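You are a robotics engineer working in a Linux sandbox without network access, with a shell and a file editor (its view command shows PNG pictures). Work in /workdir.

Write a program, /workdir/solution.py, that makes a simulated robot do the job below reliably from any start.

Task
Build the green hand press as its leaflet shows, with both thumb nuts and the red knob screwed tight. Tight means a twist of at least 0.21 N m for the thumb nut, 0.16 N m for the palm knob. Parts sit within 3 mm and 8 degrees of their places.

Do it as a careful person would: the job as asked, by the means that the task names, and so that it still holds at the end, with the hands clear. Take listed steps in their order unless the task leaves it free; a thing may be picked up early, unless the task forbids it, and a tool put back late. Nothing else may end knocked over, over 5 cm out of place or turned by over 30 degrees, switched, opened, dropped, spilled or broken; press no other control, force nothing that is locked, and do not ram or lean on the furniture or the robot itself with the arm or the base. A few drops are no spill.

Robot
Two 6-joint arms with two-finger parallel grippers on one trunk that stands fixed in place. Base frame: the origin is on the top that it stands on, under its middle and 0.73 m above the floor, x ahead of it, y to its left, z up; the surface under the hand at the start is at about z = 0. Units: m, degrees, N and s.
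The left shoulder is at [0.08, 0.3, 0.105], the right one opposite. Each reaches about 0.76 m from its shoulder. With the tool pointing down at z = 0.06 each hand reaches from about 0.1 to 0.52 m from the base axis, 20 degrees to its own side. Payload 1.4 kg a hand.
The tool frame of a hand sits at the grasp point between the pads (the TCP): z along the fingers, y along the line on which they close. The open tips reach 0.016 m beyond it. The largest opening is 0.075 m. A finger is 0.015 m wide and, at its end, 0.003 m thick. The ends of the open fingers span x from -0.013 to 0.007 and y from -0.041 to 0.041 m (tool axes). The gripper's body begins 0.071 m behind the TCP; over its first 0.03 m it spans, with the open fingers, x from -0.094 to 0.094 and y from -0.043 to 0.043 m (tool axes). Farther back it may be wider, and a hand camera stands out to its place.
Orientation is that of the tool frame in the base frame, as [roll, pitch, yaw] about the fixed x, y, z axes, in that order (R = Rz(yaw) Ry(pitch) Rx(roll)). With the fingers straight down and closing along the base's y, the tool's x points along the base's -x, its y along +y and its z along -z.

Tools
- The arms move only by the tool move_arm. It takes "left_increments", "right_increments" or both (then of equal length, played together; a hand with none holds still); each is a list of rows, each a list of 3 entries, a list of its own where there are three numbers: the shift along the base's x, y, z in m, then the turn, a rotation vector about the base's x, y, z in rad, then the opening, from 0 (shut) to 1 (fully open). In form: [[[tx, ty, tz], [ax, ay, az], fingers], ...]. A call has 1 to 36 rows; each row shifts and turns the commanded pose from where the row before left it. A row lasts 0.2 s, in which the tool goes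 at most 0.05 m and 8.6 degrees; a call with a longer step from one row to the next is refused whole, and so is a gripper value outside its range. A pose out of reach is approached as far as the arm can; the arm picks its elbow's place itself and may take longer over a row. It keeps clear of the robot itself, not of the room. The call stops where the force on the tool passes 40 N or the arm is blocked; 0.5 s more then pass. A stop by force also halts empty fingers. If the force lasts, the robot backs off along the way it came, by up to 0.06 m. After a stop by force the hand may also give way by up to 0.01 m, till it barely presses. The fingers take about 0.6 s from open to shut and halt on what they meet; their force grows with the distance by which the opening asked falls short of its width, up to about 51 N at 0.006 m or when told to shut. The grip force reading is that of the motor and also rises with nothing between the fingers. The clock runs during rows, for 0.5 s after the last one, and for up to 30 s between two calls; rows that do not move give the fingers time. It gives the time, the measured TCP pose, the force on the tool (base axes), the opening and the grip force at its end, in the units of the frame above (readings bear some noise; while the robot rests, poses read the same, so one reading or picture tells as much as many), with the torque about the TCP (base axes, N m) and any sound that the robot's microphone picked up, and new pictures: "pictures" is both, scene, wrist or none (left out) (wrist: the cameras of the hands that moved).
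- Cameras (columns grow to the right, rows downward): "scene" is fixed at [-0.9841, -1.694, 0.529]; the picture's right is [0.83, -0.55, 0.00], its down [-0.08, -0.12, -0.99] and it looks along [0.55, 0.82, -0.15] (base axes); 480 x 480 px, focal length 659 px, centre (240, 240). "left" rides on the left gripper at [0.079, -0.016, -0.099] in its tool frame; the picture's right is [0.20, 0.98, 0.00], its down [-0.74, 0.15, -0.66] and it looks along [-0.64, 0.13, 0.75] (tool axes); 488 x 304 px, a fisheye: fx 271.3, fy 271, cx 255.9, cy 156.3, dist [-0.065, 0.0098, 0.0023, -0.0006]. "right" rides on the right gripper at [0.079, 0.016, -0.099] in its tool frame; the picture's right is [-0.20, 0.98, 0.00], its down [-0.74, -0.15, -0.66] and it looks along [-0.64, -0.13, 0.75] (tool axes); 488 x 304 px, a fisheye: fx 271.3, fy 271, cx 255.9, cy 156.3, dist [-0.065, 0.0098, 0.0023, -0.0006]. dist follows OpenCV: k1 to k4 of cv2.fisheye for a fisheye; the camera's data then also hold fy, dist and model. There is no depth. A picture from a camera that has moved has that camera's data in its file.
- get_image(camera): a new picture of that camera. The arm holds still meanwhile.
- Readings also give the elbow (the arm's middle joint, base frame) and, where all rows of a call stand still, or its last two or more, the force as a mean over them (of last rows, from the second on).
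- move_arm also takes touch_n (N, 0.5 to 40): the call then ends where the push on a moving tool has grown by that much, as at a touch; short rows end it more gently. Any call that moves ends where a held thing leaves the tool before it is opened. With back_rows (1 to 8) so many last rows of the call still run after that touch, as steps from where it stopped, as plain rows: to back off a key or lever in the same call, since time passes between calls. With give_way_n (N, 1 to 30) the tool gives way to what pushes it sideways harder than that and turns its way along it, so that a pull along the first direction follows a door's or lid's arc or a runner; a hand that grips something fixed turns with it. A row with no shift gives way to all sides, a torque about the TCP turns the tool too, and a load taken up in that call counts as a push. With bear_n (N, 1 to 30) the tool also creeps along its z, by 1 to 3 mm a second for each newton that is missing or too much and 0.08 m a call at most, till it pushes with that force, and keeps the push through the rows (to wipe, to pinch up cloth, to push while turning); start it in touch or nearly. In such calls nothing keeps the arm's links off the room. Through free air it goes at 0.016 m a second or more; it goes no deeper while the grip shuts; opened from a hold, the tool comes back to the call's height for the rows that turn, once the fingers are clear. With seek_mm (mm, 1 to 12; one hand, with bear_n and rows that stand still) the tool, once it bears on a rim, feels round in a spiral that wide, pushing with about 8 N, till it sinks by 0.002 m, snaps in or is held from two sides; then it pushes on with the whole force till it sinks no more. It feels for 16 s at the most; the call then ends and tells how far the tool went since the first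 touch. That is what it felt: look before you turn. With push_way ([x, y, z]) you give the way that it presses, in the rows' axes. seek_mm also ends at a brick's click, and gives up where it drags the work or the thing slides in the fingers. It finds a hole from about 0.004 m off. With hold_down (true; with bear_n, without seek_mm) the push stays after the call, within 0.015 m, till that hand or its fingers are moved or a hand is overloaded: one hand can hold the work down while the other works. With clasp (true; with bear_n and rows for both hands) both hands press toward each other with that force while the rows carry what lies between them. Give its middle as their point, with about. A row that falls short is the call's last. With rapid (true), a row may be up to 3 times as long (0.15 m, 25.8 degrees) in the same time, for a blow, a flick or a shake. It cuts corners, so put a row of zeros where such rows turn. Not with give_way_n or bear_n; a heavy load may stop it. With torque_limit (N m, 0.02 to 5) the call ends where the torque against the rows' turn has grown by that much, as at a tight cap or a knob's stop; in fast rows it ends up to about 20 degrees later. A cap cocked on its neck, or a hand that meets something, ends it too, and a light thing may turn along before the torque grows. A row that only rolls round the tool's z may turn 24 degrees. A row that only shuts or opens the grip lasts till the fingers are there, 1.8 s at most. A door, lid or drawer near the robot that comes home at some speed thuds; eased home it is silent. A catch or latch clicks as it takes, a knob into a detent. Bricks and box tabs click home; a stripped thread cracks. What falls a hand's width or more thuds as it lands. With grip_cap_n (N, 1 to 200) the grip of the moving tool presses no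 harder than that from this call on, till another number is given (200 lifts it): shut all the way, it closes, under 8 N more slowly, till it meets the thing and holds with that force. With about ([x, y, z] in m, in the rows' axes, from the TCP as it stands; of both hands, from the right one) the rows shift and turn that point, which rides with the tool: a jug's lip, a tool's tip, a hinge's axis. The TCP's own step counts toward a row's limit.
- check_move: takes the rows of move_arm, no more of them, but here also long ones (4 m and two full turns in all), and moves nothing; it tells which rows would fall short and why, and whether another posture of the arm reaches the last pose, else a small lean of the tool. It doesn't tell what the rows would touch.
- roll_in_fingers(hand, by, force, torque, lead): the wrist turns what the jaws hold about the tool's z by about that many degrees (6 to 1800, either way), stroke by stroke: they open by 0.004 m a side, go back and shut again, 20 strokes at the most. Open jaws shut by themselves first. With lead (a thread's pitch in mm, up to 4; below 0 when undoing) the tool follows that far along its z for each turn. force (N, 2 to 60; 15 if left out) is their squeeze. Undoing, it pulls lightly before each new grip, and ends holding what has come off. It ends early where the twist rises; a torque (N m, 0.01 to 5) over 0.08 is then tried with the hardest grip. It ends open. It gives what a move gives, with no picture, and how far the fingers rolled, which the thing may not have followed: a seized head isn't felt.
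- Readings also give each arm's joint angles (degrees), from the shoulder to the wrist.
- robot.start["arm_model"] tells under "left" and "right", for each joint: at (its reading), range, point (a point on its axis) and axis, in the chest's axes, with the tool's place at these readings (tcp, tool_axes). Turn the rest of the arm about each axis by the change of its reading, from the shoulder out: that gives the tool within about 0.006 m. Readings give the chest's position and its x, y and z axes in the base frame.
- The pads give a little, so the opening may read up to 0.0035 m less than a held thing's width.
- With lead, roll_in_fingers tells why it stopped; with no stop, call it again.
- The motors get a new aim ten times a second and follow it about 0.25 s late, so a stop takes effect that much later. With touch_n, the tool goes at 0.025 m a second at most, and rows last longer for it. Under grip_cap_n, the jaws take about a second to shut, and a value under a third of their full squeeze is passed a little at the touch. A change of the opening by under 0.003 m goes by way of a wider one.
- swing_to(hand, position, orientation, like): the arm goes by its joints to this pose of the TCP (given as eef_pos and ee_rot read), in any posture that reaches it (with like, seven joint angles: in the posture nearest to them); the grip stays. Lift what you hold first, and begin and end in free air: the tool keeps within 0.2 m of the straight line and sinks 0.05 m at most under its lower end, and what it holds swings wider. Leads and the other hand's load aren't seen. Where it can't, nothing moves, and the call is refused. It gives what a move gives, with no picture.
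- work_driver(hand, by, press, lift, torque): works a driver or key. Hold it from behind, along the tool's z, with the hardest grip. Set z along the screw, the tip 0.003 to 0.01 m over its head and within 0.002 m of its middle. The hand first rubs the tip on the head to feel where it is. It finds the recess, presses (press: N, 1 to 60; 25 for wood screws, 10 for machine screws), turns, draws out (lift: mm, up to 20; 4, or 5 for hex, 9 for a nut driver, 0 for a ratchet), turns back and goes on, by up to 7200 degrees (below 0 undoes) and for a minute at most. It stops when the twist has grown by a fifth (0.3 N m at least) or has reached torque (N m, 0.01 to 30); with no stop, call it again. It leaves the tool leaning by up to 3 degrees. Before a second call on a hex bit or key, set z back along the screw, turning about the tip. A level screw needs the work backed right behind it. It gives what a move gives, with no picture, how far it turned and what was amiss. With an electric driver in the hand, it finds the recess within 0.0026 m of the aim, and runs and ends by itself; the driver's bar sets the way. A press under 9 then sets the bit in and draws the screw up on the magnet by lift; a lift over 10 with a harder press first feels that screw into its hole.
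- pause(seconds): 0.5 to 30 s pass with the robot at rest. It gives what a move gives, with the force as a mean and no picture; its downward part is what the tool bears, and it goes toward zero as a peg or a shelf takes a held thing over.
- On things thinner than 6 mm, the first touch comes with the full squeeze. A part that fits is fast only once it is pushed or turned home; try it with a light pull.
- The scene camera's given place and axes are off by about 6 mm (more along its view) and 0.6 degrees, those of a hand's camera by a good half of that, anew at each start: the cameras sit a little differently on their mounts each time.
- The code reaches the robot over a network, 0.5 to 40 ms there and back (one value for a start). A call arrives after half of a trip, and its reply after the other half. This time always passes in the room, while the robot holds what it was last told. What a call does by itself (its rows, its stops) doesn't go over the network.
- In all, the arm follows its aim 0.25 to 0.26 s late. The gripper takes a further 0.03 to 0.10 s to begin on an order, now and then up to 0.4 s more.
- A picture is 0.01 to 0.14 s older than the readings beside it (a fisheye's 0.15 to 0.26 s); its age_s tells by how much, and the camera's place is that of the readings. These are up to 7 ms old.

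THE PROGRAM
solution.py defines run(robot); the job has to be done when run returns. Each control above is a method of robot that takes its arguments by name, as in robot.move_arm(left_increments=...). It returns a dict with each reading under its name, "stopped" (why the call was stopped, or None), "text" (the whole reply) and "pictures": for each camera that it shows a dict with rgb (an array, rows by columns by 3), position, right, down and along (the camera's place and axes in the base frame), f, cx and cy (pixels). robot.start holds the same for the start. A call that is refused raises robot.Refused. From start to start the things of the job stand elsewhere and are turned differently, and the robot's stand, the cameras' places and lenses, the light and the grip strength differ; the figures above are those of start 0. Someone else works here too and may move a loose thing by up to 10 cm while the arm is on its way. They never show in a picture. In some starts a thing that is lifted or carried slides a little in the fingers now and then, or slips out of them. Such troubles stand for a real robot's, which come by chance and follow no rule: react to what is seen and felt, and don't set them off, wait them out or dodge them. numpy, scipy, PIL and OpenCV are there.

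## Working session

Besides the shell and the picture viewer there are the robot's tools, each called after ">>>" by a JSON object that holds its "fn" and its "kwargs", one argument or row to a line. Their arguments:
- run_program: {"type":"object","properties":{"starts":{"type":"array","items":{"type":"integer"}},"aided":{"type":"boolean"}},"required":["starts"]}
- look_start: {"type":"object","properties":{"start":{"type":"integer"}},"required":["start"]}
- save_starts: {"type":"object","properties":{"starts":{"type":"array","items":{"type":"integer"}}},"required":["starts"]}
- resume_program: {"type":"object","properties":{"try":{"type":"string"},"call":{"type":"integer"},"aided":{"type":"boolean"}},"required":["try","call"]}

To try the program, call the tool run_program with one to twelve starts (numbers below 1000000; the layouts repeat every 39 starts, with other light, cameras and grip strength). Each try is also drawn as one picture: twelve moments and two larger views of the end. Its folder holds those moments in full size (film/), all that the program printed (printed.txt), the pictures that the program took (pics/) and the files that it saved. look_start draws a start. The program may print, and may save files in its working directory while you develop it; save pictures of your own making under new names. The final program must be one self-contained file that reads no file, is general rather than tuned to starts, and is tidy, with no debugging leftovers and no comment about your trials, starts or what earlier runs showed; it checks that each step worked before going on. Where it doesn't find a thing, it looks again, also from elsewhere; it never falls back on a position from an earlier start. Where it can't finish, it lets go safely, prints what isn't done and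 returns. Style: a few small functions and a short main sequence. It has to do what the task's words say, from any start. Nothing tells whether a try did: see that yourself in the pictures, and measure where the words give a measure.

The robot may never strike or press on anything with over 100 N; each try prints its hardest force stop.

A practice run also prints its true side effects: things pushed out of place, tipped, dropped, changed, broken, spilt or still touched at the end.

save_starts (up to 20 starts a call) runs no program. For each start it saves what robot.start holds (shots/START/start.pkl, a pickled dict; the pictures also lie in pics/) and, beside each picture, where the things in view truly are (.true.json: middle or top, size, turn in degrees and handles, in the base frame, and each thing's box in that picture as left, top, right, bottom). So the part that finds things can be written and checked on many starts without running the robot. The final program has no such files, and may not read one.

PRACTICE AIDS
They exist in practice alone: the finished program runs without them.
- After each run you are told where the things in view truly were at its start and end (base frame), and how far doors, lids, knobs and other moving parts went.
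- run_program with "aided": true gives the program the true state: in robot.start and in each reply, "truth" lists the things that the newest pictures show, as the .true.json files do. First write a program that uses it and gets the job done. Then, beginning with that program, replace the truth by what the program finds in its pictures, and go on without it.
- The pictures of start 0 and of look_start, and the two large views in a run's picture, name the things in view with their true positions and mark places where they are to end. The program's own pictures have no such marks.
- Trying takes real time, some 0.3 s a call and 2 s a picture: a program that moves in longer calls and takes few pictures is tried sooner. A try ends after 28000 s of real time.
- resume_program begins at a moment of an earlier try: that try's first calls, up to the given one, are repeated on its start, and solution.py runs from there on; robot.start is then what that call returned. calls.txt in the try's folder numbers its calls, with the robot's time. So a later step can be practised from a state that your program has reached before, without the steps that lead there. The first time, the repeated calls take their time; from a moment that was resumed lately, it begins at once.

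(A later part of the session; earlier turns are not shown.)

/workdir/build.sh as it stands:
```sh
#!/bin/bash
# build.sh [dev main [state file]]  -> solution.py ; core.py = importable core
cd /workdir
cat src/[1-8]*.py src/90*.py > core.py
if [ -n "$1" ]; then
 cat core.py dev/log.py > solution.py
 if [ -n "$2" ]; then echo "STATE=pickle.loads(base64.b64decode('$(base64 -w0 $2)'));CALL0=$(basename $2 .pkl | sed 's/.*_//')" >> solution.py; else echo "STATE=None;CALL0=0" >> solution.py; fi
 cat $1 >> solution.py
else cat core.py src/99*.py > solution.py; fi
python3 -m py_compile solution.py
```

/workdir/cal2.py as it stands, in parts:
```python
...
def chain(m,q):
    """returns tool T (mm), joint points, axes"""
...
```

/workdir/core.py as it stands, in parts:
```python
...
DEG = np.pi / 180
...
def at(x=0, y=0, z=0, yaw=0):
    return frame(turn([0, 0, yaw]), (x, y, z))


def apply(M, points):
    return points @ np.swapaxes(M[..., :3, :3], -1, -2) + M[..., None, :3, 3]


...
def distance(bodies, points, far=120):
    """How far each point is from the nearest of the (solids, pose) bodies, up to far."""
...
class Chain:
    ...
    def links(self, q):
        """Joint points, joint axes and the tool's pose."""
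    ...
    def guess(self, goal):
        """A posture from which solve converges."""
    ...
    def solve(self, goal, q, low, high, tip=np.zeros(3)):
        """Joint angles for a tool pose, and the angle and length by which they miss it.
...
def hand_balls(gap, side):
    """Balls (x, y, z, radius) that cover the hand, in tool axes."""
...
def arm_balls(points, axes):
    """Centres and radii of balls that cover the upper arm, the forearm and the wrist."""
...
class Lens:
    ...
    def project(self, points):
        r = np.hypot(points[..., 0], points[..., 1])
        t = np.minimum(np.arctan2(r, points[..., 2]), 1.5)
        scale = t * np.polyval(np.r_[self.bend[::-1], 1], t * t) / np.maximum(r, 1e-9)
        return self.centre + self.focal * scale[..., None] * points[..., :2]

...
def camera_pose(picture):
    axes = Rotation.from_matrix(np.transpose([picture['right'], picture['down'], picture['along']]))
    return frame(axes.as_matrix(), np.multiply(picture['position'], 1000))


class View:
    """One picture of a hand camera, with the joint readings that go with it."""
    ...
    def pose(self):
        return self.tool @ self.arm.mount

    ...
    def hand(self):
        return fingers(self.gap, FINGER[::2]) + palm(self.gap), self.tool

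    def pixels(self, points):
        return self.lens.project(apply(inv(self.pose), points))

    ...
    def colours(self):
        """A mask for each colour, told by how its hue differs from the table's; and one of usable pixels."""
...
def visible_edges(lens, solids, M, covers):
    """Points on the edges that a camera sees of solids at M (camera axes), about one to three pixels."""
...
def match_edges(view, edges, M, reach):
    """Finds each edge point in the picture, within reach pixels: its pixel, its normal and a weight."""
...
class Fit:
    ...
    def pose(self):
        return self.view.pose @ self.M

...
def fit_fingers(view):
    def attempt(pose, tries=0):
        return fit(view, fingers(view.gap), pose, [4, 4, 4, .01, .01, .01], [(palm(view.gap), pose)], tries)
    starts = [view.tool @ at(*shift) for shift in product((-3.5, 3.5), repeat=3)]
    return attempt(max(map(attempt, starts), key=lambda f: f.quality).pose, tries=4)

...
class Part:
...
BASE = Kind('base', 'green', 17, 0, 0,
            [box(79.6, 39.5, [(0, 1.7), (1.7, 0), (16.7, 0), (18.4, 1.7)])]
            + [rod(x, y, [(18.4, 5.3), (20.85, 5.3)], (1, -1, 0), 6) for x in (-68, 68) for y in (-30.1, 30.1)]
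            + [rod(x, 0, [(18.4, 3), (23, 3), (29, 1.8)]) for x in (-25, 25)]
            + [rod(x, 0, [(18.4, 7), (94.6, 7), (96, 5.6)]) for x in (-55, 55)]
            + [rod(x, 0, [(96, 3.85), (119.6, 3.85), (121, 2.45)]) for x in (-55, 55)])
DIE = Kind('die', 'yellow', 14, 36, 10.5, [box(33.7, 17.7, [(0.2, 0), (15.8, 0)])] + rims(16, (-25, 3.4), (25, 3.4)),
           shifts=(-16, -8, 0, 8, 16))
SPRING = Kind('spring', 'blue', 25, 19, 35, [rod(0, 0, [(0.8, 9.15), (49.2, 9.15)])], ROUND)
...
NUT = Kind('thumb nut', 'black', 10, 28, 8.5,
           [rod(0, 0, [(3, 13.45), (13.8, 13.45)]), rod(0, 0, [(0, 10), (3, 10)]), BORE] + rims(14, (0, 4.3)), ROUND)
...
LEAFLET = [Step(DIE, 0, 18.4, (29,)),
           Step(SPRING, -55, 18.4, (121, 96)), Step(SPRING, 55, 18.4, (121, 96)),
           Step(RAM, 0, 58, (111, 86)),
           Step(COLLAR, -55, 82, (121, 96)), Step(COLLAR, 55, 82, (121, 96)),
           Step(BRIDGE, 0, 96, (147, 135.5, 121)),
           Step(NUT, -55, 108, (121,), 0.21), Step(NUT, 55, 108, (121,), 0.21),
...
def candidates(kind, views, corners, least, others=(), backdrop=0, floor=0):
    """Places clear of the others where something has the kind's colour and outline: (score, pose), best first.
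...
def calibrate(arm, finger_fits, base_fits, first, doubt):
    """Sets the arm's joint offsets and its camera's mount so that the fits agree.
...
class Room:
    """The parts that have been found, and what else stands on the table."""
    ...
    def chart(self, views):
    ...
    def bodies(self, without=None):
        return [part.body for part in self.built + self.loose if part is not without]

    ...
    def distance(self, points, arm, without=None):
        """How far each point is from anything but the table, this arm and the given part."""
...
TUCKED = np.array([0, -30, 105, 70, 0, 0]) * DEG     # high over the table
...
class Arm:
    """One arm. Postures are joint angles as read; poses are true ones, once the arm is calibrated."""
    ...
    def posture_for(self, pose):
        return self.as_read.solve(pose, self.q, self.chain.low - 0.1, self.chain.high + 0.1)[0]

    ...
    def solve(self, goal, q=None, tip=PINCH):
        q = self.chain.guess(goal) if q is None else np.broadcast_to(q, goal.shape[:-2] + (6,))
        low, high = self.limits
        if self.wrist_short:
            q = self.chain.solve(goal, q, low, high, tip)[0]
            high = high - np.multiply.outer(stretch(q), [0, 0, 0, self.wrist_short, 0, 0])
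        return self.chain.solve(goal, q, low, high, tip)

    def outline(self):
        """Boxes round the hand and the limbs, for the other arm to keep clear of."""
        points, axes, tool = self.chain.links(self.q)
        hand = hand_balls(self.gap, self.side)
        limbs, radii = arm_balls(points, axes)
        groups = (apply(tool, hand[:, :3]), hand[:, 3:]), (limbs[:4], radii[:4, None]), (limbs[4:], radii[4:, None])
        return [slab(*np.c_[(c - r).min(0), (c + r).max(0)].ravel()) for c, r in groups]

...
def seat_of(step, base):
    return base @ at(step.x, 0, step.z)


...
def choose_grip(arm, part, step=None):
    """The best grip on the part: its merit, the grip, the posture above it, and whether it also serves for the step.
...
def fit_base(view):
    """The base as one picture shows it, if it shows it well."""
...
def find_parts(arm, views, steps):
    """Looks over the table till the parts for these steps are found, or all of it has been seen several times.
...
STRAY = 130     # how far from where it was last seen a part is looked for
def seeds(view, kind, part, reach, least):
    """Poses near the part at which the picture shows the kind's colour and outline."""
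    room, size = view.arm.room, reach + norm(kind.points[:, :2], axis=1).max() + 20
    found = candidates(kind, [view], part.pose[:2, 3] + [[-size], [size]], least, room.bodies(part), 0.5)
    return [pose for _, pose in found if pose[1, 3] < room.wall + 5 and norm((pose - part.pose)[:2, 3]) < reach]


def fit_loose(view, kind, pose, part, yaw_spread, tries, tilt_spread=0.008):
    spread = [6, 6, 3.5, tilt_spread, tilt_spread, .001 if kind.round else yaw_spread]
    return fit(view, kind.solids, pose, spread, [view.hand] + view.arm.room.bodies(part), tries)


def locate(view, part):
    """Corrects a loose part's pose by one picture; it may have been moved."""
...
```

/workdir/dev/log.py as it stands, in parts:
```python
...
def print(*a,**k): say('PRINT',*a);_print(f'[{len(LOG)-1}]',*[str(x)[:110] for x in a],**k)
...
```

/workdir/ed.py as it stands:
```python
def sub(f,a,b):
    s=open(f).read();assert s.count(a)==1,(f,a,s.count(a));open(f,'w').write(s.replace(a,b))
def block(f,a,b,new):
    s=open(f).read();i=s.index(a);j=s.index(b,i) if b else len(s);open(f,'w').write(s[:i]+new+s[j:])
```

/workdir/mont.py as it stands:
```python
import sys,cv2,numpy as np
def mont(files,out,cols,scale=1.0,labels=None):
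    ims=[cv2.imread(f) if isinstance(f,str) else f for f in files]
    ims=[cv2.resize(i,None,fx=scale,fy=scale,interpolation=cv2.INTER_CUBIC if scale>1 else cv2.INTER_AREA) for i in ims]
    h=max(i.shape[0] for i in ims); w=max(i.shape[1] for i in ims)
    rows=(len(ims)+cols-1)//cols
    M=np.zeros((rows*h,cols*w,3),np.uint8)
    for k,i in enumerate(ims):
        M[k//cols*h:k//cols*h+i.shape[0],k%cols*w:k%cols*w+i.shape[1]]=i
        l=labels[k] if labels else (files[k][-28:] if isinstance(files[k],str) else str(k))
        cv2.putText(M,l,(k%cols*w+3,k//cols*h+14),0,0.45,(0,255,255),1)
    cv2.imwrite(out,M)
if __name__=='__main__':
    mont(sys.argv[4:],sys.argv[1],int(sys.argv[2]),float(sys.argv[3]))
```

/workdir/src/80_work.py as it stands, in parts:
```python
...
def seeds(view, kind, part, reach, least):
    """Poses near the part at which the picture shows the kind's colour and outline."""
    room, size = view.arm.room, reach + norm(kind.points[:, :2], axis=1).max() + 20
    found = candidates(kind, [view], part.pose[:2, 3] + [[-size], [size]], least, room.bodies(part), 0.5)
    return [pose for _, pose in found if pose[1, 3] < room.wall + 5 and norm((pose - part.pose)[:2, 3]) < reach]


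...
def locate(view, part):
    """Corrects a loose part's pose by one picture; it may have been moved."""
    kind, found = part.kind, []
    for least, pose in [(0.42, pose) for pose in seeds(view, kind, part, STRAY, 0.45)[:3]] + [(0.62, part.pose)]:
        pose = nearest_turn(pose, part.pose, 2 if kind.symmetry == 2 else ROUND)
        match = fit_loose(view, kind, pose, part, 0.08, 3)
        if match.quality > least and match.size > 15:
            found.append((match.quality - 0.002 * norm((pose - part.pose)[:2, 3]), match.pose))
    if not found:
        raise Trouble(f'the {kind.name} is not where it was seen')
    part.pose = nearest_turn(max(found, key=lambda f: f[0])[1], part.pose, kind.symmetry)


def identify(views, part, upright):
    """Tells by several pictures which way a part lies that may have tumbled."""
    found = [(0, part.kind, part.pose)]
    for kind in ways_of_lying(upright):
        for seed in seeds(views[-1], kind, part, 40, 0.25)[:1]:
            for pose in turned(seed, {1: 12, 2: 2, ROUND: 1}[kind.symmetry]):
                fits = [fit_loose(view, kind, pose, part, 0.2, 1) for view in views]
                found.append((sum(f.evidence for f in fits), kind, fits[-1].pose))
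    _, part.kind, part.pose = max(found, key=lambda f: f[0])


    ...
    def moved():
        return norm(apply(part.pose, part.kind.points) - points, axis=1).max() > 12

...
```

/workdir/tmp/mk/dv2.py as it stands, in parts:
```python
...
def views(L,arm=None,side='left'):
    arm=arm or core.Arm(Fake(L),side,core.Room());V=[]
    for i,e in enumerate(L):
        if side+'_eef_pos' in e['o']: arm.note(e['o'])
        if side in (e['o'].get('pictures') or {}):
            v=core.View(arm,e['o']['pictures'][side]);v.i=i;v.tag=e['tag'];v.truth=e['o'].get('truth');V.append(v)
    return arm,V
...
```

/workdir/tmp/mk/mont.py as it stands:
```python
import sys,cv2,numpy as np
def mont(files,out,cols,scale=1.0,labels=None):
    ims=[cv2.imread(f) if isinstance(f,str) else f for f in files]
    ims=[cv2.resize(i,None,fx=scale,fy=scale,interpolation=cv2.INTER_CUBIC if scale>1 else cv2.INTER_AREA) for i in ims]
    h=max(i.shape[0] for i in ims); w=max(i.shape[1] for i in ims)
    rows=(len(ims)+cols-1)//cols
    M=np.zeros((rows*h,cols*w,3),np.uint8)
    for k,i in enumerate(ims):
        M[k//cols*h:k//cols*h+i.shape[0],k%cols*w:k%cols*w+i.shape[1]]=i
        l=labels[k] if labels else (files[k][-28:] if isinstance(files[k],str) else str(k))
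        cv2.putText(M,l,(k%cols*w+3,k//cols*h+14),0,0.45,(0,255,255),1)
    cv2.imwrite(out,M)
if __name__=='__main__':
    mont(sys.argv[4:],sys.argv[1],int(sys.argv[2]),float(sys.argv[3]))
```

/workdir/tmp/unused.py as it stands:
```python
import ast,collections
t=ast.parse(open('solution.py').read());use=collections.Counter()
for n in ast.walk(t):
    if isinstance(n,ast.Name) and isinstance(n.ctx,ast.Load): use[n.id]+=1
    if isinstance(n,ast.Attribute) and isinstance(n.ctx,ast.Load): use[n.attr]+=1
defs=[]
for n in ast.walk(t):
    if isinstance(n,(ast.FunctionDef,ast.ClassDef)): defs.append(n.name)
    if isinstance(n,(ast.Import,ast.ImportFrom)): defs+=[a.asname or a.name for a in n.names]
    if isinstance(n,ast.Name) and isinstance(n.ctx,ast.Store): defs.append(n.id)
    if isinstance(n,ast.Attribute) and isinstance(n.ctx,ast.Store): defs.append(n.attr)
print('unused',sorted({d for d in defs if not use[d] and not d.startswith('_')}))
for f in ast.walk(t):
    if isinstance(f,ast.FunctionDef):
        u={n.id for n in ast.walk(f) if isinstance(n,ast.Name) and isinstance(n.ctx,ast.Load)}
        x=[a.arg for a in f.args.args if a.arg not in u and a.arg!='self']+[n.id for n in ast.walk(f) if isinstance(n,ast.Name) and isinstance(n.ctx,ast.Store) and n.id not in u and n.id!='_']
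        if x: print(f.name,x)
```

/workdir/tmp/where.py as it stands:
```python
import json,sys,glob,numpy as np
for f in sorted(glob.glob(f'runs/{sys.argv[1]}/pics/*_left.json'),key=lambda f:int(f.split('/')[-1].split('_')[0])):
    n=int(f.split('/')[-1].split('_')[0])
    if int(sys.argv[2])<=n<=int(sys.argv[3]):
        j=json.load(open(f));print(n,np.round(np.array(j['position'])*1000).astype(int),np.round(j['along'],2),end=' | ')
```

```bash
cd /workdir; export OMP_NUM_THREADS=1; cat > off.py <<'EOF'
"""offline rebuild of a run without log: from off import *; load('042_start228')"""
import json,glob,pickle,sys,core
from core import *
np.set_printoptions(precision=2,suppress=True,linewidth=200)
def sh(M): return np.r_[M[:3,3],Rotation.from_matrix(M[:3,:3]).as_euler('xyz',degrees=True)]
class Fake: pass
def pic(run,n):
    f=f'runs/{run}/pics/{n:03d}_left';j=json.load(open(f+'.json'));j['rgb']=cv2.imread(f+'.png')[...,::-1].copy();return j
def nums(run): return sorted(int(f.split('/')[-1].split('_')[0]) for f in glob.glob(f'runs/{run}/pics/*_left.json'))
def view(arm,run,n,gap):
    p=pic(run,n);arm.gap=gap;arm.q=arm.as_read.guess(camera_pose(p)@inv(arm.given_mount))
    for _ in range(2): arm.q=arm.posture_for(camera_pose(p)@inv(arm.given_mount))
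    arm.view=View(arm,p);return arm.view
def load(run):
    r=Fake();r.start=pickle.load(open(f'shots/{run.split("start")[1]}/start.pkl','rb'));room=Room();arm=Arm(r,'left',room);Arm(r,'right',room).q=TUCKED
    ns=[n for n in nums(run) if n>0]
    ff=[fit_fingers(view(arm,run,n,g)) for n,g in zip(ns,(75,55,38))];arm.mount=inv(max(ff,key=lambda f:f.quality).M);bf=[];views=[]
    for n in ns[3:]:
        views.append(view(arm,run,n,0));bf+=fit_base(views[-1])
        if bf and not room.built: room.built=[Part(BASE,bf[0].pose)]
        elif bf: room.built[0].pose=calibrate(arm,ff,bf,room.built[0].pose,100)
        if len(bf)==6: break
    print('base',sh(room.built[0].pose),[round(f.quality,2) for f in ff+bf],n)
    return arm,room,views
def build(room,k): room.built=room.built[:1]+[Part(s.kind,seat_of(s,room.built[0].pose)) for s in LEAFLET[:k]]
EOF
cat > tmp/q1.py <<'EOF'
import sys;sys.path.insert(0,'.')
from off import *
from mont import mont
run='042_start228';arm,room,views=load(run);build(room,8);room.wall=450
ims=[]
for n in (910,930,957):
    v=view(arm,run,n,40);part=Part(NUT,at(375,159));room.loose=[part]
    S=seeds(v,NUT,part,STRAY,0.2);print(n,'seeds',[(round(s,2),p[:2,3]) for s,p in candidates(NUT,[v],part.pose[:2,3]+[[-160],[160]],0.1,room.bodies(part),0.5)][:3])
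    for p in S[:1]+[part.pose]:
        f=fit_loose(v,NUT,p,part,0.08,3);print('   fit',round(f.quality,2),round(f.size),sh(f.pose)[:3])
    c=v.pixels(np.array([[375,159,10.]]))[0].astype(int);cr=lambda a:a[max(c[1]-45,0):c[1]+45,c[0]-45:c[0]+45]
    e=visible_edges(v.lens,NUT.solids,f.M,[]);t,ac,w=match_edges(v,e,f.M,2);print('   w',np.percentile(w/e[4],[10,50,90]),'rgb in',v.image[c[1]-10,c[0]],'out',v.image[c[1]-24,c[0]],v.image[c[1]+24,c[0]])
    im=cv2.resize(np.uint8((cr(v.rgb)[...,::-1]*2.).clip(0,255)),None,fx=4,fy=4,interpolation=cv2.INTER_CUBIC);im2=im.copy()
    for p in v.lens.project(apply(f.M,e[0])): cv2.circle(im2,tuple(np.int32((p-[c[0]-45,max(c[1]-45,0)]+.5)*4)),1,(255,0,255),-1)
    ims+=[im,im2]+[cv2.resize(np.uint8(np.dstack([cr(v.colours[k]) for k in('black','table','usable')]))*200,None,fx=4,fy=4,interpolation=0)]
mont(ims,'tmp/a.png',3)
EOF
ls shots/228; python3 tmp/q1.py
```

```text
pics
start.pkl
base [299.39 137.96   0.     0.     0.    90.07] [np.float64(0.74), np.float64(0.78), np.float64(0.79), np.float64(0.72), np.float64(0.72), np.float64(0.69), np.float64(0.74), np.float64(0.77), np.float64(0.74)] 47
910 seeds [(np.float32(0.98), array([377.5, 159. ]))]
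   fit 0.34 48 [376.35 159.5   -0.27]
   fit 0.32 48 [376.31 159.35  -0.43]
   w [0.11 0.4  1.  ] rgb in [36.   35.86 34.11] out [50.97 40.69 27.39] [59.81 48.28 33.31]
930 seeds [(np.float32(0.97), array([375., 159.])), (np.float32(0.21), array([532.5,  81.5])), (np.float32(0.18), array([520. , 241.5]))]
   fit 0.34 47 [374.03 157.98   0.06]
   fit 0.32 47 [373.65 157.83  -0.21]
   w [0.21 0.47 1.  ] rgb in [34.28 34.38 32.86] out [49.77 39.13 26.55] [70.86 56.52 38.91]
957 seeds [(np.float32(0.99), array([375., 159.])), (np.float32(0.22), array([532.5, 281.5])), (np.float32(0.16), array([532.5, 249. ]))]
   fit 0.34 47 [374.84 158.06  -0.57]
   fit 0.35 47 [374.89 158.14  -0.63]
   w [0.12 0.32 1.  ] rgb in [32.83 32.61 31.06] out [51.32 39.57 26.7 ] [61.88 48.88 33.6 ]
```

View /workdir/tmp/a.png

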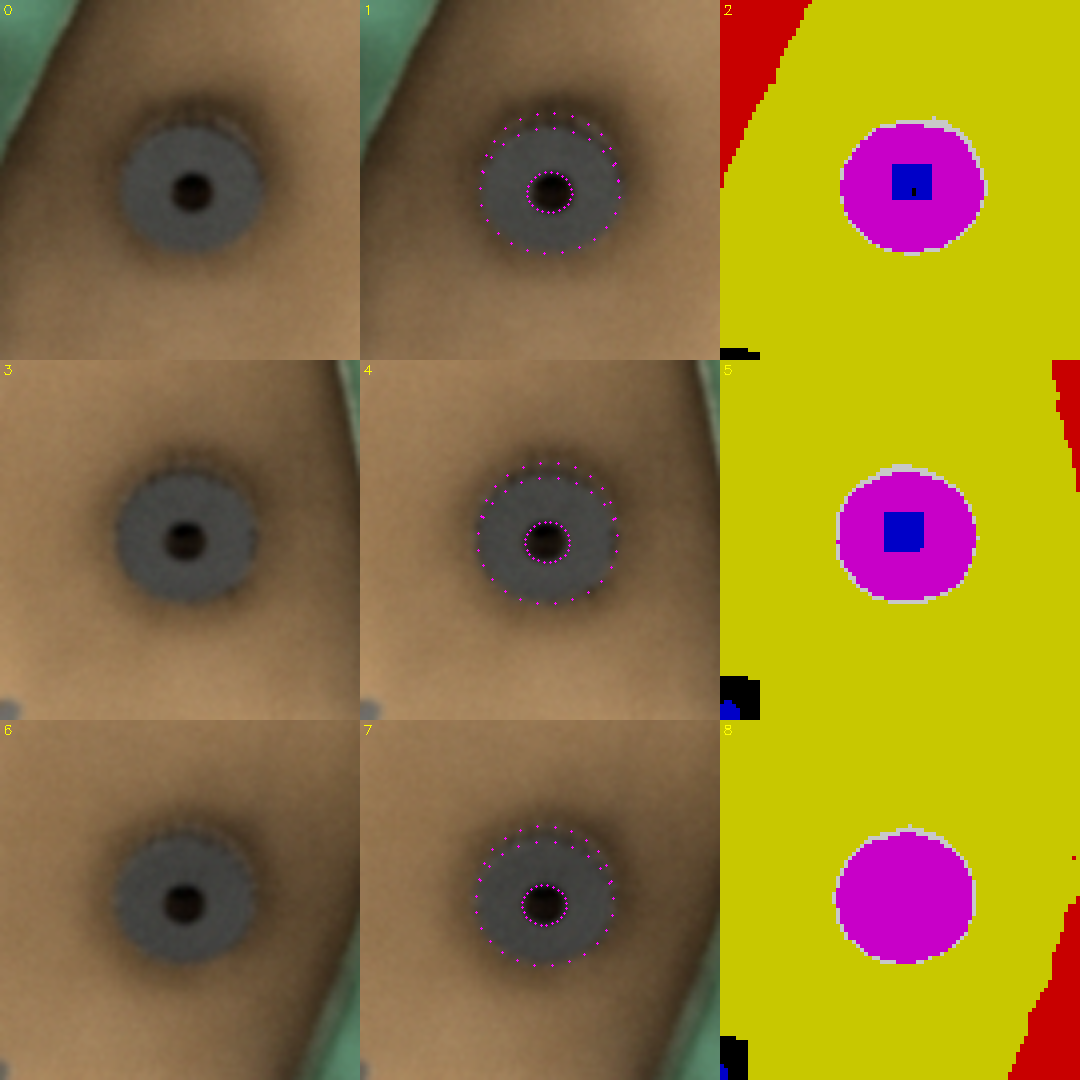

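```bash
cd /workdir; export OMP_NUM_THREADS=1; cat > tmp/e5.py <<'EOF'
import sys; sys.path.insert(0,'.')
from ed import *
f='src/80_work.py'
sub(f,'''    """Poses near the part at which the picture shows the kind's colour and outline."""''','''    """Places near the part at which the picture shows the kind's colour and outline: (score, pose), best first."""''')
sub(f,'''    return [pose for _, pose in found if pose[1, 3] < room.wall + 5 and norm((pose - part.pose)[:2, 3]) < reach]''','''    return [(score, pose) for score, pose in found if pose[1, 3] < room.wall + 5 and norm((pose - part.pose)[:2, 3]) < reach]''')
sub(f,'''    """Corrects a loose part's pose by one picture; it may have been moved."""
    kind, found = part.kind, []
    for least, pose in [(0.42, pose) for pose in seeds(view, kind, part, STRAY, 0.45)[:3]] + [(0.62, part.pose)]:
''','''    """Corrects a loose part's pose by one picture; it may have been moved. The clearer its colour, the fewer edges do."""
    kind, found = part.kind, []
    starts = [(np.interp(score, (0.7, 1), (0.42, 0.2)), pose) for score, pose in seeds(view, kind, part, STRAY, 0.45)[:3]]
    for least, pose in starts + [(0.62, part.pose)]:
''')
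sub(f,'for seed in seeds(views[-1]','for _, seed in seeds(views[-1]')
EOF
python3 tmp/e5.py; ./build.sh; python3 tmp/where.py 042_start213 85 330; P=runs/042_start213/pics; python3 - <<'EOF'
import sys;sys.path.insert(0,'.')
from off import nums
from mont import mont
ns=[n for n in nums('042_start213') if 85<=n<=260];print(len(ns))
mont([f'runs/042_start213/pics/{n:03d}_left.png' for n in ns[:42]],'tmp/a.png',6,0.58,[str(n) for n in ns])
EOF
```

```text
88 [182 246 178] [ 0.59 -0.65 -0.49] | 93 [182 246 129] [ 0.59 -0.65 -0.49] | 106 [337 297 208] [ 0.12 -0.85 -0.51] | 114 [339 297 119] [ 0.11 -0.86 -0.5 ] | 118 [337 296 118] [ 0.11 -0.86 -0.5 ] | 123 [338 298 109] [ 0.11 -0.86 -0.5 ] | 127 [340 296 221] [ 0.12 -0.86 -0.49] | 133 [116 227 225] [ 0.46  0.28 -0.85] | 137 [115 227 206] [ 0.44  0.28 -0.85] | 149 [313  78 285] [ 0.31  0.44 -0.84] | 155 [311  74 279] [ 0.27  0.45 -0.85] | 159 [312  73 270] [ 0.25  0.45 -0.85] | 166 [314  73 255] [ 0.26  0.46 -0.85] | 170 [315  74 244] [ 0.26  0.46 -0.85] | 176 [309  79 294] [ 0.31  0.43 -0.85] | 181 [214 382 253] [ 0.77 -0.37 -0.51] | 185 [249 419 292] [ 0.54 -0.07 -0.84] | 195 [328 244 342] [-0.14  0.08 -0.99] | 200 [293  35 302] [-0.16  0.02 -0.99] | 204 [315 164 275] [ 0.41  0.33 -0.85] | 208 [404  -6 340] [-0.18 -0.2  -0.96] | 212 [481 447 309] [ 0.54 -0.08 -0.84] | 216 [330  33 379] [ 0.09 -0.05 -0.99] | 219 [153 186 292] [ 0.45  0.35 -0.82] | 222 [380 159 317] [-0.11  0.29 -0.95] | 226 [268 374 346] [ 0.31  0.22 -0.92] | 232 [282 -92 310] [ 0.21  0.01 -0.98] | 238 [352 441 375] [ 0.6  -0.06 -0.8 ] | 241 [307 402 306] [ 0.26 -0.13 -0.96] | 250 [275 211 293] [-0.04 -0.13 -0.99] | 254 [331 239 337] [-0.19  0.08 -0.98] | 257 [289 -61 376] [ 0.41  0.   -0.91] | 263 [338 390 320] [ 0.17 -0.   -0.99] | 267 [390 383 313] [ 0.26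 -0.19 -0.95] | 270 [302 428 251] [ 0.77  0.05 -0.64] | 292 [233  37 294] [ 0.21  0.24 -0.95] | 297 [389 411 281] [ 0.37 -0.31 -0.87] | 301 [172 -60 317] [-0.11  0.2  -0.97] | 304 [361 125 264] [ 0.72 -0.05 -0.69] | 308 [132 431 296] [ 0.68  0.09 -0.73] | 311 [367 209 309] [ 0.2   0.22 -0.95] | 314 [209 240 211] [ 0.87 -0.39 -0.31] | 317 [392  64 294] [ 0.42  0.39 -0.82] | 320 [402  65 312] [ 0.42  0.63 -0.66] | 323 [418 243 278] [ 0.07  0.35 -0.94] | 327 [317 412 183] [ 0.53 -0.83 -0.14] | 32
```

View /workdir/tmp/a.png

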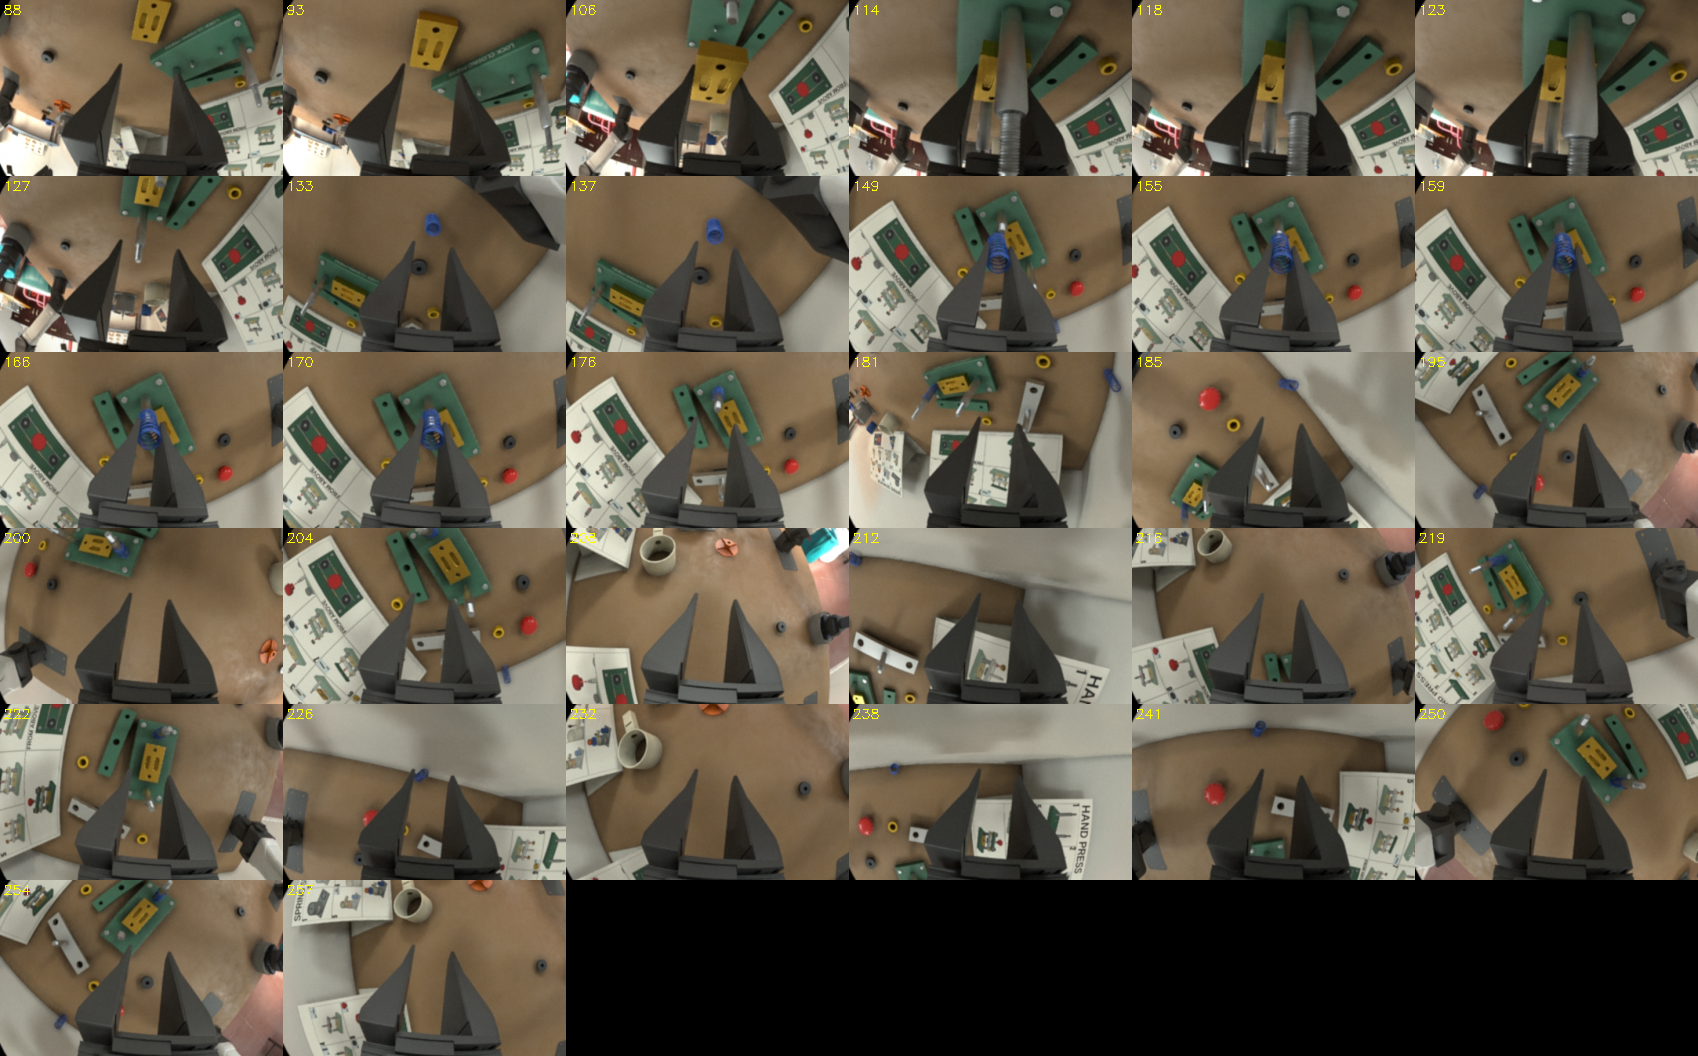

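```bash
cd /workdir; export OMP_NUM_THREADS=1; cat > tmp/q2.py <<'EOF'
import sys;sys.path.insert(0,'.')
from off import *
run='042_start213';arm,room,views=load(run)
ns=[n for n in nums(run) if 0<n<88];print(ns)
views+=[view(arm,run,n,0) for n in ns[3+len(views):]]
core.scan=lambda *a:0
print(find_parts(arm,views,LEAFLET),'wall',room.wall,[(p.kind.name,p.pose[:2,3]) for p in room.loose]);room.floor=15
build(room,2);room.loose=[p for p in room.loose if p.kind is not DIE and not (p.kind is SPRING and p.pose[1,3]<400)]
part=[p for p in room.loose if p.kind is SPRING][0]
def parts(arm,q,gap):
    points,axes,tool=arm.chain.links(q);hand=hand_balls(gap,arm.side)
    centres,(limbs,radii)=apply(tool,hand[:,:3]),arm_balls(points,axes);c=np.concatenate([centres,limbs],-2);rr=np.r_[hand[:,3],radii]
    r=arm.room.distance(c,arm,part)-rr;y=c[:,1]+rr
    return f'room {r.min():.1f}@{r.argmin()} ymax hand {y[:71].max():.0f}@{y[:71].argmax()} {hand[y[:71].argmax()]} limbs {y[71:].max():.0f}@{y[71:].argmax()}'
for n in (181,185,241,267,270):
    v=view(arm,run,n,31)
    try: locate(v,part)
    except Trouble as t: print(t)
    if n==181: room.chart([v])
    print(n,sh(part.pose)[:3],'wall',room.wall,'q',v.q/DEG,parts(arm,v.q,31))
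    if n in(185,241,270):
        t=arm.chain.tool(v.q)
        for z in(-20,-40,-60,-80): q=arm.solve(at(z=z)@t,v.q)[0];print('     ',z,arm.chain.tool(q)[:3,3],parts(arm,q,31))
m,g,ab,d=choose_grip(arm,part,LEAFLET[2]);print(m,ab/DEG,d,parts(arm,ab,31))
EOF
python3 tmp/q2.py; sed -n '186,194p;242,249p;271,292p' runs/042_start213/calls.txt | tr '\n' ';'
```

```text
base [348.29 187.73   0.     0.     0.    89.92] [np.float64(0.66), np.float64(0.74), np.float64(0.75), np.float64(0.75), np.float64(0.74), np.float64(0.71), np.float64(0.73), np.float64(0.77), np.float64(0.71)] 46
[6, 9, 13, 18, 25, 29, 33, 39, 46, 50, 57, 64, 70, 78, 83]
True wall 497.5 [('ram', array([435., 325.])), ('bridge', array([422.5, 162.5])), ('die', array([255. , 162.5])), ('knob', array([262.5, 377.5])), ('collar', array([485. , 212.5])), ('collar', array([332.5, 365. ])), ('thumb nut', array([247.5, 285. ])), ('thumb nut', array([165., -30.])), ('spring', array([167.5, 262.5])), ('spring', array([350. , 487.5]))]
181 [349.05 491.37   1.78] wall 497.5 q [ 14.11  -3.83  94.23  80.76 -18.85 -41.03] room 43.0@74 ymax hand 402@70 [  85.  -16. -105.   18.] limbs 429@10
185 [347.52 490.67   2.05] wall 497.5 q [  1.49  -1.59 100.24  75.91  26.57 -57.24] room 43.0@74 ymax hand 439@70 [  85.  -16. -105.   18.] limbs 380@3
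      -20 [314.69 414.44 164.3 ] room 43.0@74 ymax hand 439@70 [  85.  -16. -105.   18.] limbs 380@3
      -40 [314.69 414.44 144.3 ] room 43.0@74 ymax hand 439@70 [  85.  -16. -105.   18.] limbs 380@3
      -60 [314.69 414.44 124.3 ] room 43.0@74 ymax hand 439@70 [  85.  -16. -105.   18.] limbs 380@3
      -80 [314.69 414.44 104.3 ] room 43.0@74 ymax hand 439@70 [  85.  -16. -105.   18.] limbs 380@3
241 [349.51 488.87   1.08] wall 497.5 q [ -9.24 -12.38 116.6   62.47  36.02 -97.53] room 43.0@74 ymax hand 426@70 [  85.  -16. -105.   18.] limbs 387@3
      -20 [338.54 391.78 163.74] room 43.0@74 ymax hand 426@70 [  85.  -16. -105.   18.] limbs 387@3
      -40 [338.54 391.78 143.74] room 38.0@44 ymax hand 426@70 [  85.  -16. -105.   18.] limbs 386@3
      -60 [338.54 391.78 123.74] room 26.3@61 ymax hand 426@70 [  85.  -16. -105.   18.] limbs 386@3
      -80 [338.54 391.78 103.74] room 18.9@61 ymax hand 426@70 [  85.  -16. -105.   18.] limbs 385@3
267 [349.38 489.13   0.86] wall 497.5 q [ -10.02   -0.95  105.21   54.84   32.52 -107.64] room 43.0@74 ymax hand 408@70 [  85.  -16. -105.   18.] limbs 378@3
270 [346.2  490.51   1.6 ] wall 497.5 q [  0.08  -1.11 113.93  37.07  39.33 -70.03] room 38.7@0 ymax hand 459@0 [ 5.5 17.2 14.3  1.7] limbs 380@3
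      -20 [397.75 438.99 146.17] room 38.7@0 ymax hand 459@0 [ 5.5 17.2 14.3  1.7] limbs 380@3
      -40 [397.75 438.99 126.17] room 28.9@45 ymax hand 459@0 [ 5.5 17.2 14.3  1.7] limbs 380@3
      -60 [397.75 438.99 106.17] room 15.0@45 ymax hand 459@0 [ 5.5 17.2 14.3  1.7] limbs 380@3
      -80 [397.75 438.99  86.17] room 12.7@45 ymax hand 459@0 [ 5.5 17.2 14.3  1.7] limbs 380@3
-3.356625084091445 [ 14.75  -3.51 130.81  20.89  48.87  48.28] False room -3.4@4 ymax hand 501@4 [-5.  17.2 14.3  1.7] limbs 435@10
186 387.4 s get_image;187 390.1 s move_arm;188 391.1 s pause;189 391.1 s get_image;190 399.8 s move_arm;191 400.5 s move_arm;192 401.6 s pause;193 401.6 s get_image;194 404.0 s move_arm;242 517.0 s move_arm;243 518.9 s move_arm;244 519.9 s move_arm;245 520.7 s move_arm;246 521.6 s move_arm;247 523.6 s move_arm;248 524.6 s move_arm;249 525.6 s move_arm;271 569.2 s get_image;272 578.3 s move_arm;273 579.3 s pause;274 579.4 s get_image;275 582.9 s move_arm;276 584.0 s pause;277 584.0 s get_image;278 585.7 s move_arm;279 586.8 s pause;280 586.8 s get_image;281 588.9 s move_arm;282 590.0 s pause;283 590.0 s get_image;284 597.1 s move_arm;285 598.2 s pause;286 598.2 s get_image;287 606.5 s move_arm;288 615.9 s move_arm;289 616.9 s pause;290 617.0 s get_image;291 621.5 s move_arm;292 622.5 s pause;
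```

```bash
cd /workdir; ./build.sh; python3 tmp/unused.py; awk 'length>125' solution.py; wc solution.py; diff old/final042/solution.py solution.py
```

```text
unused ['run']
 1618 10370 79818 solution.py
1135c1135
<     """Poses near the part at which the picture shows the kind's colour and outline."""
---
>     """Places near the part at which the picture shows the kind's colour and outline: (score, pose), best first."""
1138c1138
<     return [pose for _, pose in found if pose[1, 3] < room.wall + 5 and norm((pose - part.pose)[:2, 3]) < reach]
---
>     return [(score, pose) for score, pose in found if pose[1, 3] < room.wall + 5 and norm((pose - part.pose)[:2, 3]) < reach]
1147c1147
<     """Corrects a loose part's pose by one picture; it may have been moved."""
---
>     """Corrects a loose part's pose by one picture; it may have been moved. The clearer its colour, the fewer edges do."""
1149c1149,1150
<     for least, pose in [(0.42, pose) for pose in seeds(view, kind, part, STRAY, 0.45)[:3]] + [(0.62, part.pose)]:
---
>     starts = [(np.interp(score, (0.7, 1), (0.42, 0.2)), pose) for score, pose in seeds(view, kind, part, STRAY, 0.45)[:3]]
>     for least, pose in starts + [(0.62, part.pose)]:
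1163c1164
<         for seed in seeds(views[-1], kind, part, 40, 0.25)[:1]:
---
>         for _, seed in seeds(views[-1], kind, part, 40, 0.25)[:1]:
```

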